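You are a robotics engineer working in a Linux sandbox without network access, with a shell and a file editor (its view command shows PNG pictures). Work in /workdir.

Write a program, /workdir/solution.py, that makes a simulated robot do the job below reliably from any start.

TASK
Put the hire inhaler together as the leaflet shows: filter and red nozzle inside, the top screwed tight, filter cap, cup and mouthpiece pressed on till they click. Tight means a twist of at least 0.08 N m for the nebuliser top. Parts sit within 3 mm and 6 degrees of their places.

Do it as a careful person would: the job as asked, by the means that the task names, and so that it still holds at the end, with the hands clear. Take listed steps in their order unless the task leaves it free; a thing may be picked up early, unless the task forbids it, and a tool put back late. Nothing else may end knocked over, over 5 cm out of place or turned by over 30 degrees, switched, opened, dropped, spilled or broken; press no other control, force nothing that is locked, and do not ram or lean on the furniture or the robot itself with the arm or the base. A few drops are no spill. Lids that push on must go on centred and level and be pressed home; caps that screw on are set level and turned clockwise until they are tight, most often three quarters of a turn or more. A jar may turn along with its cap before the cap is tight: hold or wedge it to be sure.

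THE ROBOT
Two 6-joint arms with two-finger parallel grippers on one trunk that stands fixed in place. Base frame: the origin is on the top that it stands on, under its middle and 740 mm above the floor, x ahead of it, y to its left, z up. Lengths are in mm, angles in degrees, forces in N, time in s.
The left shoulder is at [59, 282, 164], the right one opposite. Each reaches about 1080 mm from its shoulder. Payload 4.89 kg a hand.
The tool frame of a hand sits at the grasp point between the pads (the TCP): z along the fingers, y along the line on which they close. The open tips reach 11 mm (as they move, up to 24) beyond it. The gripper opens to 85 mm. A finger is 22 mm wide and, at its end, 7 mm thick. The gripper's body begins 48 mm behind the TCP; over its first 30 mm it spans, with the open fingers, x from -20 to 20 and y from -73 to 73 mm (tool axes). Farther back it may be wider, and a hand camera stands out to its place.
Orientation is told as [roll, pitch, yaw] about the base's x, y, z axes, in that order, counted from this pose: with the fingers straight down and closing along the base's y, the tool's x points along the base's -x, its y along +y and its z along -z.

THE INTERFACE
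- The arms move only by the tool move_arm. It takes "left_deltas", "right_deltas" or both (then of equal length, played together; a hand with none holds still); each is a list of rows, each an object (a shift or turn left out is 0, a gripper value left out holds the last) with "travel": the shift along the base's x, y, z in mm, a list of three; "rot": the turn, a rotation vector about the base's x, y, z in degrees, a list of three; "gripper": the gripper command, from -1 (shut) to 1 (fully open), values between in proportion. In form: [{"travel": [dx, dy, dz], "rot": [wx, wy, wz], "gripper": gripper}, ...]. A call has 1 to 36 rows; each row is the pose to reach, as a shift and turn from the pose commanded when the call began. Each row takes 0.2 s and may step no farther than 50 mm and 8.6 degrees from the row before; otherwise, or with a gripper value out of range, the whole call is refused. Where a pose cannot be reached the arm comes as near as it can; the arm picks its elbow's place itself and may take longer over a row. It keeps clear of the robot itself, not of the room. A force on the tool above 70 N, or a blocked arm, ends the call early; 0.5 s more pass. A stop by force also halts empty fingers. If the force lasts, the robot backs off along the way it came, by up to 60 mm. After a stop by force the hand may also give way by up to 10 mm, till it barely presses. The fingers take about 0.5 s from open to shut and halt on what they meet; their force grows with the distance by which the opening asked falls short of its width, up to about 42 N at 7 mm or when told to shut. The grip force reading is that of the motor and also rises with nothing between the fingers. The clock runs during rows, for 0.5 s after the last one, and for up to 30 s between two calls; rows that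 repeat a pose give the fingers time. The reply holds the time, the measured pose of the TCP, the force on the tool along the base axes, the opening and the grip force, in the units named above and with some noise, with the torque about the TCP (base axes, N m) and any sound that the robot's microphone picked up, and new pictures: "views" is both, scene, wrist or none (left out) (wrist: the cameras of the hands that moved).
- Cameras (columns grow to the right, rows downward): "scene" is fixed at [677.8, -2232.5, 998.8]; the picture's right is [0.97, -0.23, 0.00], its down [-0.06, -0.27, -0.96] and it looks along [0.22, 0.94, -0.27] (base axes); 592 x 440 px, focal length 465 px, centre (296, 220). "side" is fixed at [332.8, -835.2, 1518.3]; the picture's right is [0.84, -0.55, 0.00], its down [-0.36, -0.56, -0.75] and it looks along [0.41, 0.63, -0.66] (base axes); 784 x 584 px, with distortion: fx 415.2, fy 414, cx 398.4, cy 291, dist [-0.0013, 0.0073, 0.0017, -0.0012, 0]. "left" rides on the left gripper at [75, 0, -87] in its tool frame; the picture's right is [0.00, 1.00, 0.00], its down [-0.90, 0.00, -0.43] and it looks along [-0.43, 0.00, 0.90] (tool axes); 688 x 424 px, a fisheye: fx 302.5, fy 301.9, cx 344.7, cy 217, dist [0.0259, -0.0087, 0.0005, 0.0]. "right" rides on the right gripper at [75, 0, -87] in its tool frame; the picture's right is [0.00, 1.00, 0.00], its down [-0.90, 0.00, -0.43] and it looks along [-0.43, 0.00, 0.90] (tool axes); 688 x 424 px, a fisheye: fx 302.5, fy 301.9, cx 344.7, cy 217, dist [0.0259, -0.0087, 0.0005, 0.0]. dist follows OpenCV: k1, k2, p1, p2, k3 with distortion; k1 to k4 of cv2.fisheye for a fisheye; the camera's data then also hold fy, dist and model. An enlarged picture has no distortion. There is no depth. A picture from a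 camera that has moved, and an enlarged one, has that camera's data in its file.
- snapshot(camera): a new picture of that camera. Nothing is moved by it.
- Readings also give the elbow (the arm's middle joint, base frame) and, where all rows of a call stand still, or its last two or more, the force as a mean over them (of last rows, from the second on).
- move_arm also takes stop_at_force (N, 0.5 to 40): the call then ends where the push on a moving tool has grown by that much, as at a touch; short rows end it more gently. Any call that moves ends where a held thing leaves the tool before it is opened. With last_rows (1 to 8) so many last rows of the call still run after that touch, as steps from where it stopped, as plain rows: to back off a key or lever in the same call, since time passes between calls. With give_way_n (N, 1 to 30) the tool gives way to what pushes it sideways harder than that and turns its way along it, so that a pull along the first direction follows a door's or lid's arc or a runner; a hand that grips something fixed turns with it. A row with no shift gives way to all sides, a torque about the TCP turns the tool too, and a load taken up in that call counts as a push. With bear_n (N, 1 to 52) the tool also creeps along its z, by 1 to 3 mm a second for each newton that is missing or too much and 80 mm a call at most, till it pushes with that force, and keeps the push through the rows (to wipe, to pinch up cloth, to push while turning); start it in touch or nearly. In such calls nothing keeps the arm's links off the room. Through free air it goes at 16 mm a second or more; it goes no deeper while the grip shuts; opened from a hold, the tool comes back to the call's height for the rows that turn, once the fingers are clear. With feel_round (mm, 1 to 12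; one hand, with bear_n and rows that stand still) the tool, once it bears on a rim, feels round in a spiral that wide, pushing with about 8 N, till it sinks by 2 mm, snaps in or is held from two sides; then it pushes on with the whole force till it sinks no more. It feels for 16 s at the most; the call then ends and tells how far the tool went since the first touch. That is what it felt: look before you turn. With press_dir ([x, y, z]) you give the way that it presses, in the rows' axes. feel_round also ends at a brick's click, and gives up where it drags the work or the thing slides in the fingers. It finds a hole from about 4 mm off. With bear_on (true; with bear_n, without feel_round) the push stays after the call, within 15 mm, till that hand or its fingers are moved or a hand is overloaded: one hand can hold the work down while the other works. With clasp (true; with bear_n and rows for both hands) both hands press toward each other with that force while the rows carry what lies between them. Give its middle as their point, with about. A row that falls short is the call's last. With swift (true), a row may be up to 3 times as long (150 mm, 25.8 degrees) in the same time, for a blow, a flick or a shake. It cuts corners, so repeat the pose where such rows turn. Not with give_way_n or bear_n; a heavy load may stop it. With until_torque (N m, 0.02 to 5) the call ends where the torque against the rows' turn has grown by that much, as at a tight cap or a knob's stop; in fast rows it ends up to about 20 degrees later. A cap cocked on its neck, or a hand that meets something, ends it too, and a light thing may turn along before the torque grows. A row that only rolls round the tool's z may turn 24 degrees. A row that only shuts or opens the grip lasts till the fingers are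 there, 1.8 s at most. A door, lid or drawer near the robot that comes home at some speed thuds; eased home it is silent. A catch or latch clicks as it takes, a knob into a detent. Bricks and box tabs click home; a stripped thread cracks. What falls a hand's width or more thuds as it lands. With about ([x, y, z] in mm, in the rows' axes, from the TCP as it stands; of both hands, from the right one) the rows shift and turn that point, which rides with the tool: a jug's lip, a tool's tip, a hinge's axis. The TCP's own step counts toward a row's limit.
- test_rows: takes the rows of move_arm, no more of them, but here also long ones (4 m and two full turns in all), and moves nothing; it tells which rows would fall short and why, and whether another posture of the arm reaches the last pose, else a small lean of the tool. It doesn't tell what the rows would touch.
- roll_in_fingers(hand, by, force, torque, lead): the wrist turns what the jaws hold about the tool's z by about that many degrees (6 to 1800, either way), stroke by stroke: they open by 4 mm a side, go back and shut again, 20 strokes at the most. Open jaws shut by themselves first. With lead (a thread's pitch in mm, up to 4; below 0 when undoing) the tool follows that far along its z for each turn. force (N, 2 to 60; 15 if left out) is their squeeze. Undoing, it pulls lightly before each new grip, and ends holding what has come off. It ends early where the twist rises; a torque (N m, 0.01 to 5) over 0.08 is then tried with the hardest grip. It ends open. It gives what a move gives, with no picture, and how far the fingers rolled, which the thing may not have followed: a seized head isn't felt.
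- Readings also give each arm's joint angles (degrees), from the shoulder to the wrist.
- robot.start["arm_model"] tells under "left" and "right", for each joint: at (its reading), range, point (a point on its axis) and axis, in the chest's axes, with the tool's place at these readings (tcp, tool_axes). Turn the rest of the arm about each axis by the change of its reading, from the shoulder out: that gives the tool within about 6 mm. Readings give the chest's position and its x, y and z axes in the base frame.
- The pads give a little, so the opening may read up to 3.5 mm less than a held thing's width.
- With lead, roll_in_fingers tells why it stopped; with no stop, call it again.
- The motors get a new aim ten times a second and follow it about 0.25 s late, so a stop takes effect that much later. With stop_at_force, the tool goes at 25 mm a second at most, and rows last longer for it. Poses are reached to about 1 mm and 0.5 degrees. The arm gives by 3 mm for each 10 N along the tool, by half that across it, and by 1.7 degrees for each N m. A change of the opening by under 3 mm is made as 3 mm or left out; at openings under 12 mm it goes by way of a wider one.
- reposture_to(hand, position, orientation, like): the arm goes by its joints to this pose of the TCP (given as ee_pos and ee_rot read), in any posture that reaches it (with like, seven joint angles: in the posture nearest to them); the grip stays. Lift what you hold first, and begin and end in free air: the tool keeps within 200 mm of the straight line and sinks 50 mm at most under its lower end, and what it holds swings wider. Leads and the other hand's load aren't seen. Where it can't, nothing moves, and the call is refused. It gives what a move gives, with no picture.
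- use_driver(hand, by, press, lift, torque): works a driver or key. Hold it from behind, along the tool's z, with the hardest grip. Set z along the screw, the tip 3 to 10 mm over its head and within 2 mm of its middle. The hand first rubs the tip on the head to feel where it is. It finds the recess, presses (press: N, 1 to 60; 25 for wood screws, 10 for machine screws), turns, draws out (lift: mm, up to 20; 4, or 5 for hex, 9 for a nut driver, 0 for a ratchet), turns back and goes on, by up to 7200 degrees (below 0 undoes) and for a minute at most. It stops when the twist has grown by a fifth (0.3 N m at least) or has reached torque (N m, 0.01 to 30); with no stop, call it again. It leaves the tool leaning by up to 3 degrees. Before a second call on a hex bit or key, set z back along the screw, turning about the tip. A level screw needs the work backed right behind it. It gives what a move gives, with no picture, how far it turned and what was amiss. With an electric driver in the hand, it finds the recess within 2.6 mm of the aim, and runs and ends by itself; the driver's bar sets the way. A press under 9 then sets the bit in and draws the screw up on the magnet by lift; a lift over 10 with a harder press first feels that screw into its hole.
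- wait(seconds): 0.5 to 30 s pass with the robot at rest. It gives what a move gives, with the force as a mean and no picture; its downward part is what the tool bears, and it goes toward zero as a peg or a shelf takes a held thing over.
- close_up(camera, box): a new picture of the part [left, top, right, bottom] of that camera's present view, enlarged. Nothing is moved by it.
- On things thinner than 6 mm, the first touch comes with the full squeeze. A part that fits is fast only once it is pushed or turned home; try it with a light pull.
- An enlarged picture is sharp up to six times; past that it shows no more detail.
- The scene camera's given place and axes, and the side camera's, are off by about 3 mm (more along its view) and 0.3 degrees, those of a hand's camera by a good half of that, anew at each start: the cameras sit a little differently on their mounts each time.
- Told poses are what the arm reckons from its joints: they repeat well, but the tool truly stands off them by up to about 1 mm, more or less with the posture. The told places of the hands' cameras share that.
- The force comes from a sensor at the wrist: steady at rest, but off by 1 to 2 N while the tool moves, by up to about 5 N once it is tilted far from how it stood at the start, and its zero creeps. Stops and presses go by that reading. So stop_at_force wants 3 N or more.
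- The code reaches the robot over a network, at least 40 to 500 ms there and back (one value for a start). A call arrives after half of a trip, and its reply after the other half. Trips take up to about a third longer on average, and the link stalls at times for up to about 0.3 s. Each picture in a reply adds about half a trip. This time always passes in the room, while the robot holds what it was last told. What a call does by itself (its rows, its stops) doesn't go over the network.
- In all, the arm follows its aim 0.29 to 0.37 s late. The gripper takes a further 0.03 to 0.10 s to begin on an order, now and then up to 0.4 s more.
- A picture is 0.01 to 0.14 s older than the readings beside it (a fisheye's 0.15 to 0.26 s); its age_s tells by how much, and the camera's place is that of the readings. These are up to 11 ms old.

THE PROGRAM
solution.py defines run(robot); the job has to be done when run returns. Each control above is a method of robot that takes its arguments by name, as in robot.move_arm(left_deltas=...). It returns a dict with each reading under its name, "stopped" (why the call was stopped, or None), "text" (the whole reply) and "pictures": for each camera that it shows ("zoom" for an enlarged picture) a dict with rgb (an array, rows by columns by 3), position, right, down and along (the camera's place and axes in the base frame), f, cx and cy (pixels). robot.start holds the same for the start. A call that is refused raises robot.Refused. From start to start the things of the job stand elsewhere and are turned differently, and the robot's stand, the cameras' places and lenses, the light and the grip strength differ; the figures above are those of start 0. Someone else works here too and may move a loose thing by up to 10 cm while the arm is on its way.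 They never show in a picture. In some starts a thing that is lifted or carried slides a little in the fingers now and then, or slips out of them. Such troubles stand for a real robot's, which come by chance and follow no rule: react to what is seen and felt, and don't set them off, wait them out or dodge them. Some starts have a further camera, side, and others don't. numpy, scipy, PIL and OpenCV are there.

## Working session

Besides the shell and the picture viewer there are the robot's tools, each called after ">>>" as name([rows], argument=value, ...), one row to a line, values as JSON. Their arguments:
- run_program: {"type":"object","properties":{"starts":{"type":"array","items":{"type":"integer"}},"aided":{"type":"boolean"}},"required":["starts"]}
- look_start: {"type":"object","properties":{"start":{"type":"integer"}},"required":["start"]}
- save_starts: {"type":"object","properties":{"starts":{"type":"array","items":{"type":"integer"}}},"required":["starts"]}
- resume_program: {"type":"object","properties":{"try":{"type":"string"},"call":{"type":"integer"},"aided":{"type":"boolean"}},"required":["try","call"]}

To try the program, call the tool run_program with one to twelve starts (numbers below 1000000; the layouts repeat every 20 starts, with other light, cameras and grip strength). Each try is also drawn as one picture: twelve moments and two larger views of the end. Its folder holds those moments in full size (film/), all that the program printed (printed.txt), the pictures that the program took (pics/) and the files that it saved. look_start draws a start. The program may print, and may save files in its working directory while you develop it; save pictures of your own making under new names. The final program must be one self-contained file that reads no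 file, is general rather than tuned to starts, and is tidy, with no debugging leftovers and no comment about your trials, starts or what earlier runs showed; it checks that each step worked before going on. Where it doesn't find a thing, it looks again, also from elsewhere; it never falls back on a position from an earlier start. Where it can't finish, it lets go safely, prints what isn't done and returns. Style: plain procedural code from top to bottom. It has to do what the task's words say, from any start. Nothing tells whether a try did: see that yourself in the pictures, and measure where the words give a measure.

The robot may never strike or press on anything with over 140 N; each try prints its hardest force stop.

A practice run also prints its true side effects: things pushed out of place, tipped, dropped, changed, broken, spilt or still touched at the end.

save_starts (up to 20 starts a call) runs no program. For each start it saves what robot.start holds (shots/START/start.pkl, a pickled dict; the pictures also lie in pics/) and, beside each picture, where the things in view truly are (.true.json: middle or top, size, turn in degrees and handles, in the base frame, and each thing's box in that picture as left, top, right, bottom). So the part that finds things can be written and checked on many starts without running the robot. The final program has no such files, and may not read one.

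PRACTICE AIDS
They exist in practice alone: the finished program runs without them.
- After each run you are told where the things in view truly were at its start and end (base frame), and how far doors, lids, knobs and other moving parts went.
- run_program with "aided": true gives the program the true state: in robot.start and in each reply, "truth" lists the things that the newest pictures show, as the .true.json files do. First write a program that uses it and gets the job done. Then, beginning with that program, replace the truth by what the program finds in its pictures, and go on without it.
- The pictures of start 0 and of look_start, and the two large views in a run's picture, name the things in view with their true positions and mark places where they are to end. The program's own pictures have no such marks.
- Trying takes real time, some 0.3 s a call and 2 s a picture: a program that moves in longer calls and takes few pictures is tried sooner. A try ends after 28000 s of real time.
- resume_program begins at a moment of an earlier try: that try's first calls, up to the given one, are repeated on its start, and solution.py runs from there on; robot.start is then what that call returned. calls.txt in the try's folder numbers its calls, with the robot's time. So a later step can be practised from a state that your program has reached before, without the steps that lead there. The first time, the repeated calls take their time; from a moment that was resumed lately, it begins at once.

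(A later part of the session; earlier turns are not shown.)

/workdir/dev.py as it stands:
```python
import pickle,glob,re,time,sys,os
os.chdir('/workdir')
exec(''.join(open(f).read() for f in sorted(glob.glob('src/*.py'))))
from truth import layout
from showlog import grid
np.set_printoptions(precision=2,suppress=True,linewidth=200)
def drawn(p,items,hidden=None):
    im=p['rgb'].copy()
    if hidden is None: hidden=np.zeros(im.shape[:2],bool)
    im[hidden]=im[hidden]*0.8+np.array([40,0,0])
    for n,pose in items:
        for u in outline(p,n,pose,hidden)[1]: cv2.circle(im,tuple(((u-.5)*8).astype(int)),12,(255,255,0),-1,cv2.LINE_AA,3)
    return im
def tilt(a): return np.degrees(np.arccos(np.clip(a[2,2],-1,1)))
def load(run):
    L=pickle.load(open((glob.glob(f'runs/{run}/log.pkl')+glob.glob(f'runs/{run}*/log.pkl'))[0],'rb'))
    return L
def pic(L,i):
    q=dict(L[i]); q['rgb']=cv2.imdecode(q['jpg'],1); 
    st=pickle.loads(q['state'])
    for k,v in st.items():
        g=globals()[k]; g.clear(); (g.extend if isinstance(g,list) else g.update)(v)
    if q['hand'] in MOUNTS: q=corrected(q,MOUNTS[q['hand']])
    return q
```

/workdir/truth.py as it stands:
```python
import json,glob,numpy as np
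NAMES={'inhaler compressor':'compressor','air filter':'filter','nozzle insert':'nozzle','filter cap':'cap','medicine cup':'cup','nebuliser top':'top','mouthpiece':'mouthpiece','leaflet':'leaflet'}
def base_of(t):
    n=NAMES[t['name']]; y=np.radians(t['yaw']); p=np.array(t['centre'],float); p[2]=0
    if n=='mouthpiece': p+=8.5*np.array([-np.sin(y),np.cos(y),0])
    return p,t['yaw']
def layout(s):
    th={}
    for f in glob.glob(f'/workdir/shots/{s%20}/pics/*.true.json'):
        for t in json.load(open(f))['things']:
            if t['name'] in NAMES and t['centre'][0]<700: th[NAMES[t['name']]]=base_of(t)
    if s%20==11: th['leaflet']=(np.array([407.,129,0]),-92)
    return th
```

```bash
cd /workdir && ls && wc -l src/*.py overlay.py dev.py && cat build.sh && cat src/a_arm.py src/b_things.py
```

```text
__pycache__
build.sh
chk_arm.py
dev.py
fit0.py
geo.py
geo2.py
last.sh
lib0.py
mont.py
overlay.py
pics
runs
shots
showlog.py
solution.py
src
start0
summ.py
t_fit.py
t_held.py
t_held2.py
t_mouth.py
t_port.py
t_search.py
truth.py
v.py
v2.py
  131 src/a_arm.py
   90 src/b_things.py
  109 src/c_vision.py
  130 src/d_fit.py
  208 src/e_move.py
  189 src/f_look.py
  322 src/g_job.py
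   68 overlay.py
   24 dev.py
 1271 total
cd /workdir; if [ "$1" = final ]; then cat src/*.py > solution.py; else cat src/*.py overlay.py > solution.py; fi; python3 -m py_compile solution.py && wc -l solution.py
"""Assemble the hire inhaler as its leaflet shows.

One arm picks and fits the parts in the leaflet's order: filter, filter cap, cup, nozzle, top,
mouthpiece. The cup turns freely on its nipple, so that arm holds it from the side while the
other arm tightens the top. All places come from the hand cameras. Lengths are in mm.
"""
import cv2
import numpy as np
from scipy.optimize import least_squares
from scipy.spatial import ConvexHull
from scipy.spatial.distance import cdist
from scipy.spatial.transform import Rotation

HANDS = ("left", "right")
UP = np.array([0.0, 0.0, 1.0])
TOOL_DOWN = np.diag([-1.0, 1.0, -1.0])

# The right arm; the left one is its mirror image.
SHOULDER = np.array([60.0, -420.0, 164.0])
UPPER_ARM, FOREARM, WRIST_SIDE, WRIST_AHEAD, WRIST_TO_TCP = 424.6, 392.0, 134.0, 100.0, 242.0
CAMERA_ON_TOOL = np.array([75.0, 0.0, -87.0])
JOINT_RANGE = np.array([[-165, 165], [-90, 107], [10, 161], [-60, 268], [12, 168], [-170, 170]])


# ---------------------------------------------------------------- geometry of the robot

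def turn(axis, degrees):
    return Rotation.from_rotvec(np.asarray(axis, float) * degrees, degrees=True).as_matrix()


def wrap(degrees, period=360):
    return (degrees + period / 2) % period - period / 2


def heading(vector):
    return float(np.degrees(np.arctan2(vector[1], vector[0])))


def at_height(point, z):
    return np.array([point[0], point[1], z], float)


def tool_axes(yaw, lean=0.0):
    """Tool pointing down, then leaned so that the fingers point toward the heading yaw."""
    return turn(UP, yaw) @ turn([0, 1, 0], -lean) @ TOOL_DOWN


def mirror(hand):
    return np.diag([1.0, -1.0 if hand == "left" else 1.0, 1.0])


def arm_frames(hand, joints):
    """TCP, tool axes, and the arm's links as (start, end, radius)."""
    pan, lift, elbow, wrist1, wrist2, wrist3 = np.radians(joints)
    ahead, side = np.array([np.cos(pan), np.sin(pan), 0]), np.array([-np.sin(pan), np.cos(pan), 0])
    knee = SHOULDER + UPPER_ARM * (ahead * np.sin(lift) + UP * np.cos(lift))
    end = knee + FOREARM * (ahead * np.sin(lift + elbow) + UP * np.cos(lift + elbow))
    slope = lift + elbow - wrist1
    out, across = ahead * np.cos(slope) - UP * np.sin(slope), -UP * np.cos(slope) - ahead * np.sin(slope)
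    z = side * np.cos(wrist2) + across * np.sin(wrist2)
    x = -out * np.cos(wrist3) - (across * np.cos(wrist2) - side * np.sin(wrist2)) * np.sin(wrist3)
    bend = end + WRIST_SIDE * side
    centre = bend + WRIST_AHEAD * out
    links = [(SHOULDER - 130 * UP, SHOULDER + 20 * UP, 70), (SHOULDER, SHOULDER + 158 * side, 66),
             (SHOULDER + 138 * side, knee + 138 * side, 56), (knee + 150 * side, knee, 66),
             (knee + 7 * side, end + 7 * side, 48), (end - 15 * side, bend, 46),
             (bend - 25 * out, centre, 46), (centre - 25 * z, centre + 95 * z, 44)]
    m = mirror(hand)
    axes = m @ np.column_stack([x, np.cross(z, x), z]) @ m
    return m @ (centre + WRIST_TO_TCP * z), axes, [(m @ a, m @ b, r) for a, b, r in links]


def joints_for(hand, position, axes):
    """Elbow-up joint angles for a pose, or None if it is out of the joints' range."""
    m = mirror(hand)
    x, z = m @ axes[:, 0], m @ axes[:, 2]
    centre = m @ position - WRIST_TO_TCP * z - SHOULDER
    distance = np.hypot(centre[0], centre[1])
    if distance < WRIST_SIDE + 20:
        return None
    pan = np.arctan2(centre[1], centre[0]) - np.arcsin(WRIST_SIDE / distance)
    ahead, side = np.array([np.cos(pan), np.sin(pan), 0]), np.array([-np.sin(pan), np.cos(pan), 0])
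    wrist2 = np.arccos(np.clip(z @ side, -0.999, 0.999))
    slope = np.arctan2(-z @ ahead, -z[2])
    out, across = ahead * np.cos(slope) - UP * np.sin(slope), -UP * np.cos(slope) - ahead * np.sin(slope)
    end = centre - WRIST_AHEAD * out
    forward, up = end @ ahead, end[2]
    cosine = (forward ** 2 + up ** 2 - UPPER_ARM ** 2 - FOREARM ** 2) / (2 * UPPER_ARM * FOREARM)
    if abs(cosine) > 1:
        return None
    elbow = np.arccos(cosine)
    lift = np.arctan2(forward, up) - np.arctan2(FOREARM * np.sin(elbow), UPPER_ARM + FOREARM * cosine)
    wrist3 = np.arctan2(-x @ (across * np.cos(wrist2) - side * np.sin(wrist2)), -x @ out)
    joints = np.degrees([pan, lift, elbow, lift + elbow - slope, wrist2, wrist3])
    return joints if np.all((joints >= JOINT_RANGE[:, 0]) & (joints <= JOINT_RANGE[:, 1])) else None


def tip_reach(width):
    """How far the fingertips stand beyond the TCP; they swing forward as they close."""
    return np.sqrt(57.15 ** 2 - (width / 2 - 5) ** 2) - 33.0


def hand_balls(width):
    """Gripper and camera as rows of (x, y, z, radius) in the tool's axes."""
    half, tip = width / 2, tip_reach(width)
    balls = [(0, 0, -82, 38), (0, 0, -110, 42), (0, 0, -135, 42), (-48, 0, -100, 24), (-48, 0, -115, 24),
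             (50, 0, -108, 11), (66, 0, -106, 11), (78, 0, -93, 24)]
    for s in (-1, 1):
        for x in (-6.5, 0, 6.5):
            balls += [(x, s * (half + 4), tip - d, 5) for d in (5, 12, 20, 28, 36)]
        for x in (-7, 7):
            balls += [(x, s * (half + 10), tip - d, 6) for d in (15, 25, 35)]
            balls += [(x, s * (half + 11), tip - 46, 11), (x, s * (half + 26), tip - 51, 10)]
            balls += [(x, s * (half + 26 + t * (36 - half * 0.85)), tip - 51 - t * (tip + 35), 13)
                      for t in (0.25, 0.5, 0.75, 1)]
            balls += [(x, s * (half / 2 + 12), tip / 2 - 58, 14), (x, s * 38, -88, 15)]
    return np.array(balls, float)


def link_balls(links):
    return np.vstack([np.column_stack([np.linspace(a, b, n), np.full(n, r)]) for a, b, r in links
                      for n in [int(np.linalg.norm(b - a) / r * 1.5) + 2]])


def placed(balls, position, axes):
    return np.column_stack([balls[:, :3] @ axes.T + position, balls[:, 3]])


POLE = link_balls([(np.array(a, float), np.array(b, float), r) for a, b, r in
                   [((0, 0, 10), (0, 0, 45), 50), ((0, 0, 90), (-155, 0, 850), 27),
                    ((-55, 0, 105), (55, 0, 105), 27)]])


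# ---------------------------------------------------------------- the things

AROUND = np.linspace(0, 2 * np.pi, 40, endpoint=False)


def ring(radius, z):
    return np.column_stack([radius * np.cos(AROUND), radius * np.sin(AROUND), np.full(len(AROUND), z)])


def lathe(*profile):
    return [np.vstack([ring(*a), ring(*b)]) for a, b in zip(profile, profile[1:])]


def tube(*ends):
    """Oval tube along y; each end is (y, z, half width, half height, slant)."""
    return np.vstack([np.column_stack([w * np.cos(AROUND), y + h * slant * np.sin(AROUND), z + h * np.sin(AROUND)])
                      for y, z, w, h, slant in ends])


def lattice(xs, ys, zs):
    return np.array([(x, y, z) for x in xs for y in ys for z in zs], float)


def on_leaflet(points):
    """From the plane of the leaflet's slanted board to the leaflet's own axes."""
    return points @ turn([1, 0, 0], 62.3).T + [0, -26.3, 132.8]


def border(half_x, half_y, count):
    """Points around a rectangle."""
    corners = lattice((-half_x, half_x), (-half_y, half_y), [0])[[0, 1, 3, 2, 0]]
    return np.vstack([np.linspace(a, b, count, endpoint=False) for a, b in zip(corners, corners[1:])])


# Convex pieces of each thing, upright, with the origin under its axis.
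PIECES = {
    "filter port": lathe((10.6, 0), (10.6, 8.5), (9, 10.3)),
    "air port": lathe((6, 0), (6, 10.2), (4, 12)),
    "filter": lathe((7, 0.5), (7, 19), (6.1, 20)),
    "cap": lathe((13.7, 0), (13.7, 21.6), (12.8, 24)),
    "cup": lathe((15.85, 0), (15.85, 12.1), (18.45, 17.15), (18.45, 45.8), (17.8, 50)),
    "nozzle": lathe((12.1, 0), (12.1, 0.9), (6.45, 6), (6.45, 43.2), (4, 45.8)),
    "top": lathe((21.85, 0), (21.85, 12.6), (12, 27), (10.94, 27.5), (10.94, 40.7), (10, 42)),
    "mouthpiece": lathe((14, 0), (14, 34.7), (12.4, 37)) + [
        tube((-10, 26.4, 10.6, 6.5, -0.2), (-43.1, 31.6, 12.9, 5.3, -0.2)),
        tube((10, 26.15, 9, 9, 0), (26.85, 26.15, 9, 9, 0))],
}
# Edges on a thing's upper face, as closed loops.
MARKS = {
    "leaflet": [on_leaflet(border(210, 150, 12))],
    "filter port": [ring(8, 9.8)],
    "air port": [ring(1.9, 12)],
    "cap": [border(0.9, 7, 1) + [x, 0, 24] for x in (-5, 0, 5)],
    "cup": [ring(15.87, 50)],
    "top": [ring(8.38, 42)],
}
HULLS = {name: ConvexHull(np.vstack(pieces)) for name, pieces in PIECES.items()}
HULLS["compressor"] = ConvexHull(lattice((-85, 85), (-65, 65), (0, 74)))
HULLS["leaflet"] = ConvexHull(np.vstack([on_leaflet(border(210, 150, 1)), lattice((-145, 145), [96], [0])]))
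FACES = {name: np.unique(hull.equations.round(3), axis=0) for name, hull in HULLS.items()}
BALLS = {name: np.insert(hull.points[hull.vertices][::3], 3, 0, axis=1) for name, hull in HULLS.items()}
SEEN = 0.55    # share of an outline that has to lie on edges

# Brightness, greenness and redness against the table's, as logarithms: (middle, spread).
WHITE = (0.45, -0.11, 0.06), (0.2, 0.05, 0.09)
COLOURS = {
    "table": ((0, 0, 0), (0.45, 0.045, 0.15)),
    "compressor": WHITE, "filter": WHITE, "mouthpiece": WHITE,
    "leaflet": ((0.2, -0.105, 0.11), (0.2, 0.04, 0.08)),
    "cap": ((-0.55, -0.12, -0.05), (0.25, 0.05, 0.09)),
    "cup": ((-0.2, -0.085, -0.25), (0.5, 0.05, 0.1)),
    "nozzle": ((-0.6, -0.45, 0.95), (0.4, 0.2, 0.4)),
    "top": ((-0.65, -0.19, -0.95), (0.4, 0.1, 0.3)),
}

# In the leaflet's order. grip: fingertips above the part's foot. mouth, entered, seat: heights of its foot
# where it meets what takes it, where it has found its way in, and at the end. period: turn that looks the same.
PARTS = {
    "filter": dict(port="filter port", onto="filter port", width=14, height=20, grip=12, mouth=84, entered=82, seat=75),
    "cap": dict(port="filter port", onto="filter port", width=27.4, height=24, grip=11, mouth=95, entered=84, seat=74,
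                period=180),
    "cup": dict(port="air port", onto="air port", width=37, height=50, grip=22, mouth=86, entered=83, seat=74),
    "nozzle": dict(port="air port", onto="cup", width=13, height=46, grip=36, mouth=124, entered=96, seat=92),
    "top": dict(port="air port", onto="cup", width=43.7, height=42, grip=4, mouth=138, entered=122.3, seat=116),
    "mouthpiece": dict(port="air port", onto="top", width=28, height=37, grip=13, mouth=158, entered=155, seat=142.5,
                       period=360),
}
PORTS = {"filter port": np.array([-48.0, 0, 74]), "air port": np.array([40.0, 0, 74])}
```

```bash
cd /workdir && cat src/c_vision.py src/d_fit.py
```

```text
# ---------------------------------------------------------------- finding things in pictures

def project(picture, points):
    """Pixel coordinates of points in the base frame."""
    x, y, z = (np.moveaxis((points - picture["position"]) @ camera_axes(picture), -1, 0))
    if picture.get("model") == "fisheye":
        sideways = np.hypot(x, y) + 1e-9
        angle = np.minimum(np.arctan2(sideways, z), 1.6)
        scale = angle * np.polyval([*picture["dist"][::-1], 1], angle ** 2) / sideways
    else:
        scale = 1 / np.maximum(z, 1)
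    return np.stack([picture["cx"] + picture["f"] * scale * x,
                     picture["cy"] + picture.get("fy", picture["f"]) * scale * y], -1)


def camera_axes(picture):
    return np.column_stack([picture["right"], picture["down"], picture["along"]])


def in_place(points, pose):
    return points @ pose[1].T + pose[0]


def in_frame(image, pixels, margin=0):
    return np.all((pixels > margin) & (pixels < np.array(image.shape[1::-1]) - margin), axis=-1)


def values_at(image, pixels):
    columns = np.clip(pixels[..., 0].astype(int), 0, image.shape[1] - 1)
    return image[np.clip(pixels[..., 1].astype(int), 0, image.shape[0] - 1), columns]


def shadow_of(picture, bodies, margin):
    """Mask of the pixels that convex bodies cover."""
    mask = np.zeros(picture["rgb"].shape[:2], np.uint8)
    for body in bodies:
        middles = (body[:, None] + body[None]).reshape(-1, 3) / 2 if len(body) < 20 else body
        cv2.fillConvexPoly(mask, cv2.convexHull(project(picture, middles).astype(np.int32)), 1)
    return cv2.dilate(mask, np.ones((2 * margin + 1, 2 * margin + 1))) > 0


def likeness(picture, name):
    """How well each pixel fits a thing's colour, 0 to 1. The green table is the reference."""
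    if "tones" not in picture:
        red, green, blue = cv2.split(np.log(cv2.GaussianBlur(picture["rgb"].astype(np.float32), (0, 0), 0.8) + 8))
        tones = np.dstack([(red + green + blue) / 3, green - (red + blue) / 2, red - blue])
        greenness = cv2.blur(tones[..., 1], (7, 7))
        picture["tones"] = tones - np.median(tones[greenness > np.percentile(greenness, 97) - 0.03], axis=0)
    middle, spread = COLOURS[name]
    return np.exp(-0.5 * (((picture["tones"] - middle) / spread) ** 2).sum(axis=2))


def probes(name):
    """Points that lie within a thing's silhouette, and points that lie around it."""
    if name in ("compressor", "leaflet"):
        x, y = (85, 65) if name == "compressor" else (210, 150)
        inner, outer = (np.vstack([border(x + d, y + d, 4) for d in steps]) for steps in ((-4, -12, -50), (5, 15, 30)))
        if name == "leaflet":
            return on_leaflet(inner), on_leaflet(outer)
        return inner + 72 * UP, outer + 60 * UP
    radius, height = PARTS[name]["width"] / 2, PARTS[name]["height"]
    inner = np.vstack([ring(0.35 * radius, height / 2)[::10], ring(0.75 * radius, height / 2)[::5]])
    outer = ring(radius + 0.4 * height + 6, height / 2)[::2]
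    if name == "mouthpiece":
        return (np.vstack([inner, lattice((-5, 5), (-38, -28, -18, 20), [28])]),
                np.vstack([lattice((-26, 26), (-40, -20, 0, 20), [25]), lattice((-10, 10), (-54, 38), [28])]))
    return inner, outer


def search(pictures, name, known):
    """The likeliest rough poses of a thing on the table, with scores from 0 to 1. Known things are masked out."""
    inner, outer = probes(name)
    small = name in PARTS
    views = [(picture, likeness(picture, name), likeness(picture, "table"),
              ~shadow_of(picture, [in_place(HULLS[n].points[HULLS[n].vertices], p) for n, p in known.items()], 2))
             for picture in pictures]

    def scores(guesses):
        turns = Rotation.from_euler("z", guesses[:, 2], degrees=True).as_matrix()
        points = np.vstack([inner, outer]) @ turns.transpose(0, 2, 1) + guesses[:, None] * [1, 1, 0]
        total, weight = 0, 0.3
        for picture, alike, table, free in views:
            pixels = project(picture, points)
            seen = in_frame(free, pixels) & values_at(free, pixels)
            match = values_at(alike, pixels)
            apart = (1 - match) * (values_at(table, pixels) if small else 1)
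            within, around = seen[:, :len(inner)], seen[:, len(inner):]
            share = within.mean(axis=1) * (around.mean(axis=1) > 0.3)
            total += share * ((match[:, :len(inner)] * within).sum(axis=1) / (within.sum(axis=1) + 0.5)
                              * (apart[:, len(inner):] * around).sum(axis=1) / (around.sum(axis=1) + 0.5))
            weight += share
        return total / weight

    pitch = {"leaflet": 45, "compressor": 25, "mouthpiece": 14}.get(name, 6)
    yaws = [0] if small and name != "mouthpiece" else range(0, 180 if name == "compressor" else 360, 20)
    guesses = lattice(np.arange(-120, 720, pitch), np.arange(-450, 450, pitch), yaws)
    rough = scores(guesses)
    for _ in range(3):
        best, step = guesses[np.argsort(-rough)[:40]], np.array([pitch, pitch, 20.0 * (len(yaws) > 1)])
        for keep in (30, 20, 10, 5, 3, 1):
            step *= 0.55
            best = np.unique((best[:, None] + step * lattice(*[(-1, 0, 1)] * 3)).reshape(-1, 3), axis=0)
            best = best[np.argsort(-scores(best))[:keep]]
        if scores(best)[0] < 0.08:
            return
        yield (at_height(best[0], 0), turn(UP, best[0, 2])), scores(best)[0]
        rough[np.linalg.norm(guesses[:, :2] - best[0, :2], axis=1) < 25 + 2 * pitch] = 0


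# ---------------------------------------------------------------- measuring things by their outlines

def outline(picture, name, pose, hidden):
    """The visible outline: points in the thing's own axes, their pixels and their normals."""
    pieces = [p[cv2.convexHull(project(picture, in_place(p, pose)).astype(np.float32), returnPoints=False)[:, 0]]
              for p in PIECES.get(name, [])]
    eye = (picture["position"] - pose[0]) @ pose[1]
    loops = pieces + [mark for mark in MARKS.get(name, []) if eye[2] > mark[0, 2] + 20]
    corners = [project(picture, in_place(loop, pose)) for loop in loops]
    sides = [np.roll(c, -1, axis=0) - c for c in corners]
    lengths = [np.linalg.norm(s, axis=1) + 1e-9 for s in sides]
    outward = [s[:, ::-1] * [1, -1] / n[:, None] for s, n in zip(sides, lengths)]
    spacing = max(2.0, lengths[0].sum() / 130)
    points, normals = [], []
    for k, loop in enumerate(loops):
        reached = np.concatenate([[0], np.cumsum(lengths[k])])
        i, t = np.divmod(np.interp(np.arange(0, reached[-1] - 0.1, spacing), reached, np.arange(len(reached))), 1)
        i, t = i.astype(int), t[:, None]
        pixels = corners[k][i] + t * sides[k][i]
        keep = np.ones(len(i), bool)
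        for j in range(len(pieces) if k < len(pieces) else 0):
            beyond = (pixels @ outward[j].T - (corners[j] * outward[j]).sum(axis=1)).max(axis=1)
            keep &= beyond > (0.01 if j > k else -0.01)
        points.append(((1 - t) * loop[i] + t * np.roll(loop, -1, axis=0)[i])[keep])
        normals.append(outward[k][i][keep])
    points, normals = np.vstack(points), np.vstack(normals)
    pixels = project(picture, in_place(points, pose))
    seen = in_frame(hidden, pixels, 3) & ~values_at(hidden, pixels)
    return points[seen], pixels[seen], normals[seen], seen.sum() / max(len(seen), 30)


def smoothed(picture, blur):
    key = f"smoothed {blur}"
    if key not in picture:
        picture[key] = cv2.GaussianBlur(np.sqrt(picture["rgb"].astype(np.float32)), (0, 0), blur)
    return picture[key]


def sampled(image, pixels):
    return cv2.remap(image, (pixels - 0.5).astype(np.float32), None, cv2.INTER_LINEAR, borderMode=cv2.BORDER_REPLICATE)


def edges_near(picture, pixels, normals, reach):
    """Offset along each normal to the likeliest edge, and that edge's strength."""
    steps = np.arange(-reach - 1, reach + 1.01, 0.5)
    colours = sampled(smoothed(picture, 1.2), pixels[:, None] + steps[:, None] * normals[:, None])
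    slopes, steps = np.linalg.norm(colours[:, 2:] - colours[:, :-2], axis=2), steps[1:-1]
    best = np.argmax((slopes * np.exp(-0.5 * (steps / reach) ** 2))[:, 1:-1], axis=1) + 1
    before, peak, after = (slopes[np.arange(len(best)), best + d] for d in (-1, 0, 1))
    return steps[best] + np.clip(0.25 * (before - after) / np.minimum(before - 2 * peak + after, -1e-6), -0.5, 0.5), peak


def moved(pose, change, frame=np.eye(3)):
    """A pose shifted (mm) and turned (degrees) along a frame's axes, about a point 20 mm up the thing."""
    axes = turn(frame @ change[3:6], 1) @ pose[1]
    return pose[0] + frame @ change[:3] + 20 * (pose[1] - axes)[:, 2], axes


def solve(scene, spread, start=0.0):
    """Fit outlines to edges. scene(x) lists (picture, name, pose, hidden); spread is each unknown's likely size.

    Returns x and the share of the outlines that lies on edges.
    """
    spread = np.asarray(spread, float)
    x = start / np.maximum(spread, 1e-9)
    for reach in (10, 8, 6, 4, 3, 3):
        matches, strengths = [], []
        for picture, name, pose, hidden in scene(x * spread):
            points, pixels, normals, share = outline(picture, name, pose, hidden)
            if share < 0.25:
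                return x * spread, 0.0
            offsets, strength = edges_near(picture, pixels, normals, reach)
            matches.append((points, normals, pixels + offsets[:, None] * normals))
            strengths.append(strength)
        clear = np.clip(np.concatenate(strengths) / 0.12 - 0.4, 0, 1)

        def errors(y):
            return np.concatenate([((project(picture, in_place(points, pose)) - edges) * normals).sum(axis=1)
                                   for (picture, _, pose, _), (points, normals, edges) in zip(scene(y * spread), matches)])

        error = errors(x)
        slopes = np.column_stack([errors(x + d) - error for d in 0.01 * np.eye(len(x))]) / 0.01
        for _ in range(3):
            weighted = slopes.T * clear / (1 + (3 * error / reach) ** 2) / 8
            step = np.linalg.solve(weighted @ slopes + np.eye(len(x)), weighted @ error + x)
            x, error = x - step, error - slopes @ step
    return x * spread, float(np.mean(clear * (np.abs(error) < 1.5)))


def slid_into_place(picture, name, pose, hidden, reach, frame):
    """The pose, slid along a frame's first two axes to where most of its outline meets edges, and that share."""
    _, pixels, normals, share = outline(picture, name, pose, hidden)
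    if share < 0.25:
        return pose, 0.0
    middle = in_place(20 * UP, pose)
    per_mm = project(picture, middle + frame[:, :2].T) - project(picture, middle)
    pitch = np.clip(3 / np.linalg.norm(per_mm[0]), reach / 80, reach / 2)
    shifts = lattice(np.arange(-reach, reach, pitch), np.arange(-reach, reach, pitch), [0])
    spots = pixels[::2] + (shifts[:, :2] @ per_mm)[:, None]
    image = smoothed(picture, 2.5)
    slopes = np.linalg.norm(sampled(image, spots + 2 * normals[::2]) - sampled(image, spots - 2 * normals[::2]), axis=2)
    sideways = 2 * normals[::2, ::-1] * [1, -1]
    slopes -= np.linalg.norm(sampled(image, spots + sideways) - sampled(image, spots - sideways), axis=2)
    score = (slopes / (np.abs(slopes) + 0.4)).mean(axis=1)
    return (pose[0] + frame @ shifts[score.argmax()], pose[1]), score.max()


def measure(picture, name, guesses, hidden, reach, spread, frame=np.eye(3)):
    """The best fitting pose within reach of one of the guesses, and its support from 0 to 1."""
    slid = sorted((slid_into_place(picture, name, guess, hidden, reach, frame) for guess in guesses), key=lambda s: -s[1])
    fits = []
    for pose, _ in slid[:3]:
        change, support = solve(lambda x: [(picture, name, moved(pose, x, frame), hidden)], spread)
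        fits.append((moved(pose, change, frame), support))
    return max(fits, key=lambda fit: fit[1])


def corrected(picture, mount):
    """The picture with its camera's told place corrected by a shift and turn in the camera's axes."""
    axes = camera_axes(picture)
    right, down, along = (axes @ turn(mount[3:6], 1)).T
    return dict(picture, position=picture["position"] + axes @ mount[:3], right=right, down=down, along=along)


def finger_bodies(tool, width):
    tip = tip_reach(width)
    return [in_place(lattice((-11.5, 11.5), side * (width / 2 + np.array(ys)), tip - np.array(zs)), tool)
            for side in (-1, 1) for ys, zs in (((-0.3, 8), (0, 40)), ((6, 17), (10, 42)), ((2, 35), (40, 62)))]
```

```bash
cd /workdir && cat src/e_move.py src/f_look.py
```

```text
# ---------------------------------------------------------------- what is known while the job runs

READINGS = {}    # the newest readings
PLACES = {}      # name -> pose, as last seen, of each thing that is not in a hand
ATTACHED = []    # ports, and parts that sit on the compressor, in the order they came
HELD = {}        # hand -> (name, pose in the tool's axes)
CAMERAS = {}     # hand -> (a picture, the tool's pose at that moment)
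MOUNTS = {}      # hand -> correction of its camera's told place
SOUNDS = []      # what the microphone has picked up since the present part was taken
PARKED = {}      # hand -> joint angles from which it overlooks the table


class Trouble(Exception):
    """A step did not work out."""


def other(hand):
    return HANDS[1 - HANDS.index(hand)]


def note(reply):
    READINGS.update(reply)
    SOUNDS.extend(line for line in reply["text"].splitlines() if line.startswith("heard"))
    return reply


def tool_pose(hand):
    axes = Rotation.from_euler("xyz", READINGS[hand + "_ee_rot"], degrees=True).as_matrix()
    return np.array(READINGS[hand + "_ee_pos"], float), axes @ TOOL_DOWN


def joints_of(hand):
    return np.delete(np.array(READINGS[hand + "_joint angles"], float), 2)


def opening(hand):
    return READINGS[hand + "_width"]


def chained(outer, inner):
    return in_place(inner[0], outer), outer[1] @ inner[1]


def inverse(pose):
    return -pose[0] @ pose[1], pose[1].T


def shifted(pose, vector):
    return pose[0] + vector, pose[1]


def tilt(pose):
    return np.degrees(np.arccos(np.clip(pose[1][2, 2], -1, 1)))


def yaw_of(pose):
    return heading(pose[1][:, 0])


# ---------------------------------------------------------------- keeping clear

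def gaps(hand, joints, width, ignore=(), load=None, other_joints=None):
    """Clearance of the hand, the forearm and the upper arm (rows) from each obstacle (columns)."""
    position, axes, links = arm_frames(hand, joints)
    own = placed(hand_balls(width), position, axes)
    if load:
        own = np.vstack([own, placed(placed(BALLS[load[0]], *load[1]), position, axes)])
    groups = [own, link_balls(links[4:]), link_balls(links[1:4])]
    balls = np.vstack(groups)
    far_position, far_axes, far_links = arm_frames(other(hand), joints_of(other(hand)) if other_joints is None else other_joints)
    far_hand = placed(hand_balls(opening(other(hand)) if other_joints is None else 40), far_position, far_axes)
    columns = [balls[:, 2] + 15]
    columns += [(cdist(balls[:, :3], solid[:, :3]) - solid[:, 3]).min(axis=1)
                for solid in (POLE, link_balls(far_links), far_hand, link_balls(links[:3]))]
    columns[-1][len(own):] = 999
    columns += [depth_outside(name, pose, balls[:, :3]) for name, pose in PLACES.items() if name not in ignore]
    starts = np.cumsum([0] + [len(group) for group in groups[:-1]])
    return np.minimum.reduceat(np.column_stack(columns) - balls[:, 3:], starts)


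def depth_outside(name, pose, points):
    """Roughly how far points lie outside a thing's convex hull."""
    return (((points - pose[0]) @ pose[1]) @ FACES[name][:, :3].T + FACES[name][:, 3]).max(axis=1)


def risk(hand, poses, width, **scene):
    """0 where there is room for all these poses, more the tighter it gets, infinite if one is out of reach."""
    worst = 0.0
    for pose in poses:
        joints = joints_for(hand, *pose)
        if joints is None:
            return np.inf
        gap = gaps(hand, joints, width, **scene)
        near_limit = np.maximum(0, 8 - np.minimum(joints - JOINT_RANGE[:, 0], JOINT_RANGE[:, 1] - joints))
        worst = max(worst, (np.maximum(0, 25 - gap) ** 2 + 40 * np.maximum(0, 6 - gap) ** 2).sum() + 20 * near_limit.sum())
    return worst


def roll_needed(hand, pose):
    joints = joints_for(hand, *pose)
    return 0 if joints is None else abs(joints[5] - joints_of(hand)[5])


def blocked_view(tool, point):
    """Whether the compressor or the leaflet stands between a hand's camera and a point."""
    line = np.linspace(in_place(CAMERA_ON_TOOL, tool), point, 12)[:-1]
    return any(depth_outside(name, PLACES[name], line).min() < 12 for name in ("compressor", "leaflet") if name in PLACES)


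# ---------------------------------------------------------------- moving

def send(robot, hand, rows, **options):
    """Run rows of (shift, rotation vector). Returns why the call was stopped, or None."""
    deltas = [{"travel": [float(v) for v in shift], "rot": [float(v) for v in swing]} for shift, swing in rows]
    stopped = note(robot.move_arm(**{hand + "_deltas": deltas}, **options))["stopped"]
    if hand in HELD and opening(hand) < 0.5 * PARTS[HELD[hand][0]]["width"] or stopped and "left the" in stopped:
        raise Trouble("a part has slipped out of the fingers")
    return stopped


def follow(robot, hand, poses, **options):
    """Move through poses, in rows as short as the arm needs them."""
    origin, facing = position, axes = tool_pose(hand)
    steps = []
    for goal, goal_axes in poses:
        swing = Rotation.from_matrix(goal_axes @ axes.T).as_rotvec(degrees=True)
        count = int(max(np.linalg.norm(goal - position) / 45, np.linalg.norm(swing) / 8.3)) + 1
        steps += [(position + (goal - position) * t, turn(swing, t) @ axes) for t in np.arange(1, count + 1) / count]
        position, axes = goal, goal_axes
    for first in range(0, len(steps), 20):
        batch = steps[first:first + 20]
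        rows = [(p - origin, Rotation.from_matrix(a @ facing.T).as_rotvec(degrees=True)) for p, a in batch]
        stopped = send(robot, hand, rows + rows[-1:], **options)
        if stopped:
            return stopped
        origin, facing = batch[-1]
    return None


def shift(robot, hand, vector, pitch=30.0, **options):
    """Move straight by a vector, in rows of about pitch mm."""
    count = min(int(np.linalg.norm(vector) / pitch) + 1, 35)
    rows = [(vector * k / count, (0, 0, 0)) for k in range(1, count + 1)]
    return send(robot, hand, rows + rows[-1:], **options)


def set_opening(robot, hand, width):
    note(robot.move_arm(**{hand + "_deltas": [{"gripper": float(np.clip(width / 42.5 - 1, -1, 1))}] * 2}))


def swing_between(hand, start, end):
    """Joint angles on the way from start to end, about one row apart."""
    fine = np.linspace(start, end, 13)
    frames = [arm_frames(hand, joints)[:2] for joints in fine]
    rows = sum(max(np.linalg.norm(b[0] - a[0]) / 40, np.degrees(Rotation.from_matrix(b[1] @ a[1].T).magnitude()) / 7.5)
               for a, b in zip(frames, frames[1:]))
    return list(np.linspace(start, end, int(rows) + 2)[1:])


def travel(robot, hand, goal):
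    """Go up, across and down to a pose, at the lowest height that keeps clear of everything."""
    first, last = joints_of(hand), joints_for(hand, *goal)
    if last is None:
        raise Trouble("a pose is out of reach")
    start, scene = arm_frames(hand, first)[:2], dict(width=opening(hand), load=HELD.get(hand))
    needed = np.minimum(np.minimum(gaps(hand, first, **scene), gaps(hand, last, **scene)) - 3, 18)
    best = -np.inf, None
    for height in np.arange(min(start[0][2], goal[0][2]), 620, 30):
        up, down = ([joints_for(hand, at_height(position, z), axes)
                     for z in np.linspace(position[2], max(height, position[2]), int(max(height - position[2], 0) / 40) + 2)]
                    for position, axes in (start, goal))
        if any(joints is None for joints in up + down):
            continue
        way = up[1:] + swing_between(hand, up[-1], down[-1]) + down[-2::-1]
        room = min((gaps(hand, joints, **scene) - needed).min() for joints in way)
        if room > best[0] + 1:
            best = room, way
        if room >= 0:
            break
    if best[0] < -10:
        raise Trouble("there is no clear way")
    if follow(robot, hand, [arm_frames(hand, joints)[:2] for joints in best[1][:-1]] + [goal]):
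        raise Trouble("the arm met something on its way")
    if np.linalg.norm(tool_pose(hand)[0] - goal[0]) > 5:
        raise Trouble("the arm fell short of its pose")


def rise_from_start(robot, hand):
    """Fold the arm up and back, which is clear of the table wherever the things stand."""
    start = joints_of(hand)
    raised = np.array([start[0], start[1], 40 - start[1], 40, 90, start[5]])
    parked = np.array([start[0], -25, 65, 40, 90, start[5]])
    position = arm_frames(hand, parked)[0]
    parked[4:] = joints_for(hand, position, tool_axes(heading([280, 0, 0] - position), 5))[4:]
    way = swing_between(hand, start, raised) + swing_between(hand, raised, parked)
    follow(robot, hand, [arm_frames(hand, joints)[:2] for joints in way])
    PARKED[hand] = parked


def is_parked(hand):
    return np.abs(joints_of(hand) - PARKED[hand]).max() < 3


def park(robot, hand):
    if not is_parked(hand):
        travel(robot, hand, arm_frames(hand, PARKED[hand])[:2])


# ---------------------------------------------------------------- looking

def wide_picture(robot, hand):
    picture = robot.snapshot(camera=hand)["pictures"][hand]
    CAMERAS[hand] = picture, tool_pose(hand)
    return corrected(picture, MOUNTS.get(hand, np.zeros(6)))


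def close_picture(robot, hand, point, radius):
    """An enlarged picture around a point, or None if the camera does not see it."""
    note(robot.wait(seconds=0.5))
    earlier, tool = CAMERAS[hand]
    then = in_place(in_place(point, inverse(tool_pose(hand))), tool)
    middle = project(earlier, then)
    if not in_frame(earlier["rgb"], middle, 8):
        return None
    half = np.clip(earlier["f"] * radius / np.linalg.norm(then - earlier["position"]), 58, 200)
    corner = np.clip(middle - half, 0, np.array(earlier["rgb"].shape[1::-1]) - 2 * half)
    picture = robot.close_up(camera=hand, box=[int(v) for v in (*corner, *(corner + 2 * half))])["pictures"]["zoom"]
    return corrected(picture, MOUNTS.get(hand, np.zeros(6)))


def body_of(name, pose):
    return in_place(HULLS[name].points[HULLS[name].vertices], pose)


def cover_of(picture, hand, name):
    """Mask of what may stand in front of a thing: fingers, the held part, and the things above or beside it."""
    bodies = finger_bodies(tool_pose(hand), opening(hand))
    if hand in HELD and HELD[hand][0] != name:
        bodies += [in_place(piece, chained(tool_pose(hand), HELD[hand][1])) for piece in PIECES[HELD[hand][0]]]
    if name in ATTACHED:
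        bodies += [body_of(n, PLACES[n]) for n in ATTACHED[ATTACHED.index(name) + 1:] if n in PARTS]
    elif hand not in HELD or HELD[hand][0] != name:
        bodies.append(body_of("compressor", PLACES["compressor"]))
    return shadow_of(picture, bodies, 3)


def turned_guesses(name, pose):
    """The pose at every turn about its axis that looks different."""
    return [(pose[0], pose[1] @ turn(UP, yaw)) for yaw in range(0, PARTS[name].get("period", 1), 15)]


def landmarks():
    """The uppermost thing at each port."""
    return [[n for n in ATTACHED if n == port or n in PARTS and PARTS[n]["port"] == port and n not in ("filter", "nozzle")][-1]
            for port in PORTS]


def move_compressor(pose):
    change = chained(pose, inverse(PLACES["compressor"]))
    for name in ["compressor", *ATTACHED]:
        PLACES[name] = chained(change, PLACES[name])


def compressor_between(filter_port, air_port):
    axes = turn(UP, heading(air_port - filter_port))
    return at_height((filter_port + air_port) / 2 - axes @ sum(PORTS.values()) / 2, 0), axes


def confirm_compressor(robot, hand, pose):
    """Check a rough pose against what stands at the two ports, either way round."""
    picture, before = close_picture(robot, hand, at_height(pose[0], 95), 95), PLACES["compressor"]
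    for flip in (0, 180) if picture else ():
        move_compressor((pose[0], pose[1] @ turn(UP, flip)))
        fits = [measure(picture, name, [PLACES[name]], cover_of(picture, hand, name), 14, (3, 3, 0, 0, 0, 0))
                for name in landmarks()]
        ends = [fit[0][0] for fit in fits]
        if min(fit[1] for fit in fits) > SEEN and abs(np.linalg.norm((ends[1] - ends[0])[:2]) - 88) < 3:
            move_compressor(compressor_between(*ends))
            return True
    move_compressor(before)
    return False


def confirm_part(robot, hand, name, pose, reach=22):
    """Measure a loose part near a rough pose, and note where it stands."""
    picture = close_picture(robot, hand, in_place(20 * UP, pose), 55)
    if picture is None:
        return False
    spread = (3, 3, 0, 0, 0, 10 * ("period" in PARTS[name]))
    pose, support = measure(picture, name, turned_guesses(name, pose), cover_of(picture, hand, name), reach, spread)
    if support > SEEN:
        PLACES[name] = pose
    return support > SEEN


def find_in_view(robot, names):
    """Look for things with both hand cameras from where they are. Returns the names still missing."""
    pictures = {hand: wide_picture(robot, hand) for hand in HANDS}
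    missing = list(names)
    for name in names:
        known = {n: p for n, p in PLACES.items() if n not in missing and n not in ATTACHED}
        for pose, score in search(list(pictures.values()), name, known):
            nearest = sorted(HANDS, key=lambda h: np.linalg.norm(pictures[h]["position"] - pose[0]))
            if name == "leaflet":
                views = [(p, np.zeros(p["rgb"].shape[:2], bool)) for p in pictures.values()]
                change, _ = solve(lambda x: [(p, name, moved(pose, x), hidden) for p, hidden in views], (8, 8, 0, 0, 0, 3))
                PLACES[name], found = moved(pose, change), score > 0.25
            elif name == "compressor":
                found = any(confirm_compressor(robot, hand, pose) for hand in nearest)
            else:
                found = any(confirm_part(robot, hand, name, pose) for hand in nearest)
            if found:
                missing.remove(name)
                break
    return missing


def find(robot, hand, names):
    """Find things anew: from where the hands are, from their parked poses, then from lower down all round."""
    names = find_in_view(robot, names)
    if names and not is_parked(hand):
        park(robot, hand)
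        names = find_in_view(robot, names)
    for spot in ((300, 0), (150, -150), (150, 150), (450, 200), (450, -150)) if names else ():
        poses = [(h, (np.array([*spot, 340.0]), tool_axes(yaw))) for h in HANDS for yaw in range(0, 360, 30)]
        hand, pose = min(poses, key=lambda p: risk(p[0], [p[1]], 85, other_joints=PARKED[other(p[0])]) + roll_needed(*p))
        park(robot, other(hand))
        travel(robot, hand, pose)
        names = find_in_view(robot, names)
        if not names:
            break
    if names:
        raise Trouble("could not find the " + " and the ".join(names))


def calibrate(robot, hand):
    """Find how the hand's camera sits on its mount, from the compressor's ports seen from several sides."""
    names = landmarks()
    middle = at_height(PLACES["compressor"][0], max(body_of(n, PLACES[n])[:, 2].max() for n in names))
    poses = [(middle + 75 * UP, tool_axes(yaw)) for yaw in range(0, 360, 15)]
    risks = [risk(hand, [pose], opening(hand)) for pose in poses]
    poses = sorted((p for p, r in zip(poses, risks) if r < min(risks) + 150), key=lambda p: roll_needed(hand, p))[:15]
    poses.sort(key=lambda p: joints_for(hand, *p)[5])
    if roll_needed(hand, poses[0]) > roll_needed(hand, poses[-1]):
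        poses.reverse()
    views = []
    for pose in (poses[0], shifted(poses[len(poses) // 2], 60 * UP), poses[-1]):
        travel(robot, hand, pose)
        picture = close_picture(robot, hand, middle, 68)
        for name in names if picture else ():
            hidden = cover_of(picture, hand, name)
            seen, support = measure(picture, name, [PLACES[name]], hidden, 12, (3, 3, 3, 0, 0, 0))
            if support > SEEN:
                views.append((picture, name, seen, hidden))
    if len(views) < 4:
        find(robot, hand, ["compressor"])
        raise Trouble("the compressor's ports were not where they had been")

    def ends(x):
        return [shifted(PLACES[name], np.append(x[6 + 2 * k:8 + 2 * k], 0)) for k, name in enumerate(names)]

    def misses(y):
        x = y * spread
        return np.concatenate([y] + [
            (project(corrected(picture, x), body_of(name, ends(x)[names.index(name)])) - project(picture, body_of(name, seen)))[::9].ravel()
            for picture, name, seen, _ in views])

    spread = np.array([2, 2, 3, 0.2, 0.2, 0.2, 5, 5, 5, 5])
    rough = least_squares(misses, np.zeros(10)).x * spread
    change, support = solve(lambda x: [(corrected(picture, rough + x), name, ends(rough + x)[names.index(name)], hidden)
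                                       for picture, name, _, hidden in views], spread / 2)
    if support < SEEN:
        raise Trouble("the views of the compressor disagree")
    MOUNTS[hand] = (rough + change)[:6]
    move_compressor(compressor_between(*(pose[0] for pose in ends(rough + change))))


def take_over(robot, hand):
    """Get the other arm out of the way and this one ready for fine work."""
    park(robot, other(hand))
    if hand not in MOUNTS:
        calibrate(robot, hand)


def check_stack(robot, hand, picture, name):
    """Measure something that sits on the compressor and shift the compressor's place to match."""
    if picture:
        spread = (3, 3, 0 if hand in MOUNTS else 3, 0, 0, 0)
        seen, support = measure(picture, name, [PLACES[name]], cover_of(picture, hand, name), 8, spread)
        if support > SEEN:
            if hand in MOUNTS:
                move_compressor(shifted(PLACES["compressor"], seen[0] - PLACES[name][0]))
            return True
    find(robot, hand, ["compressor"])
    return False
```

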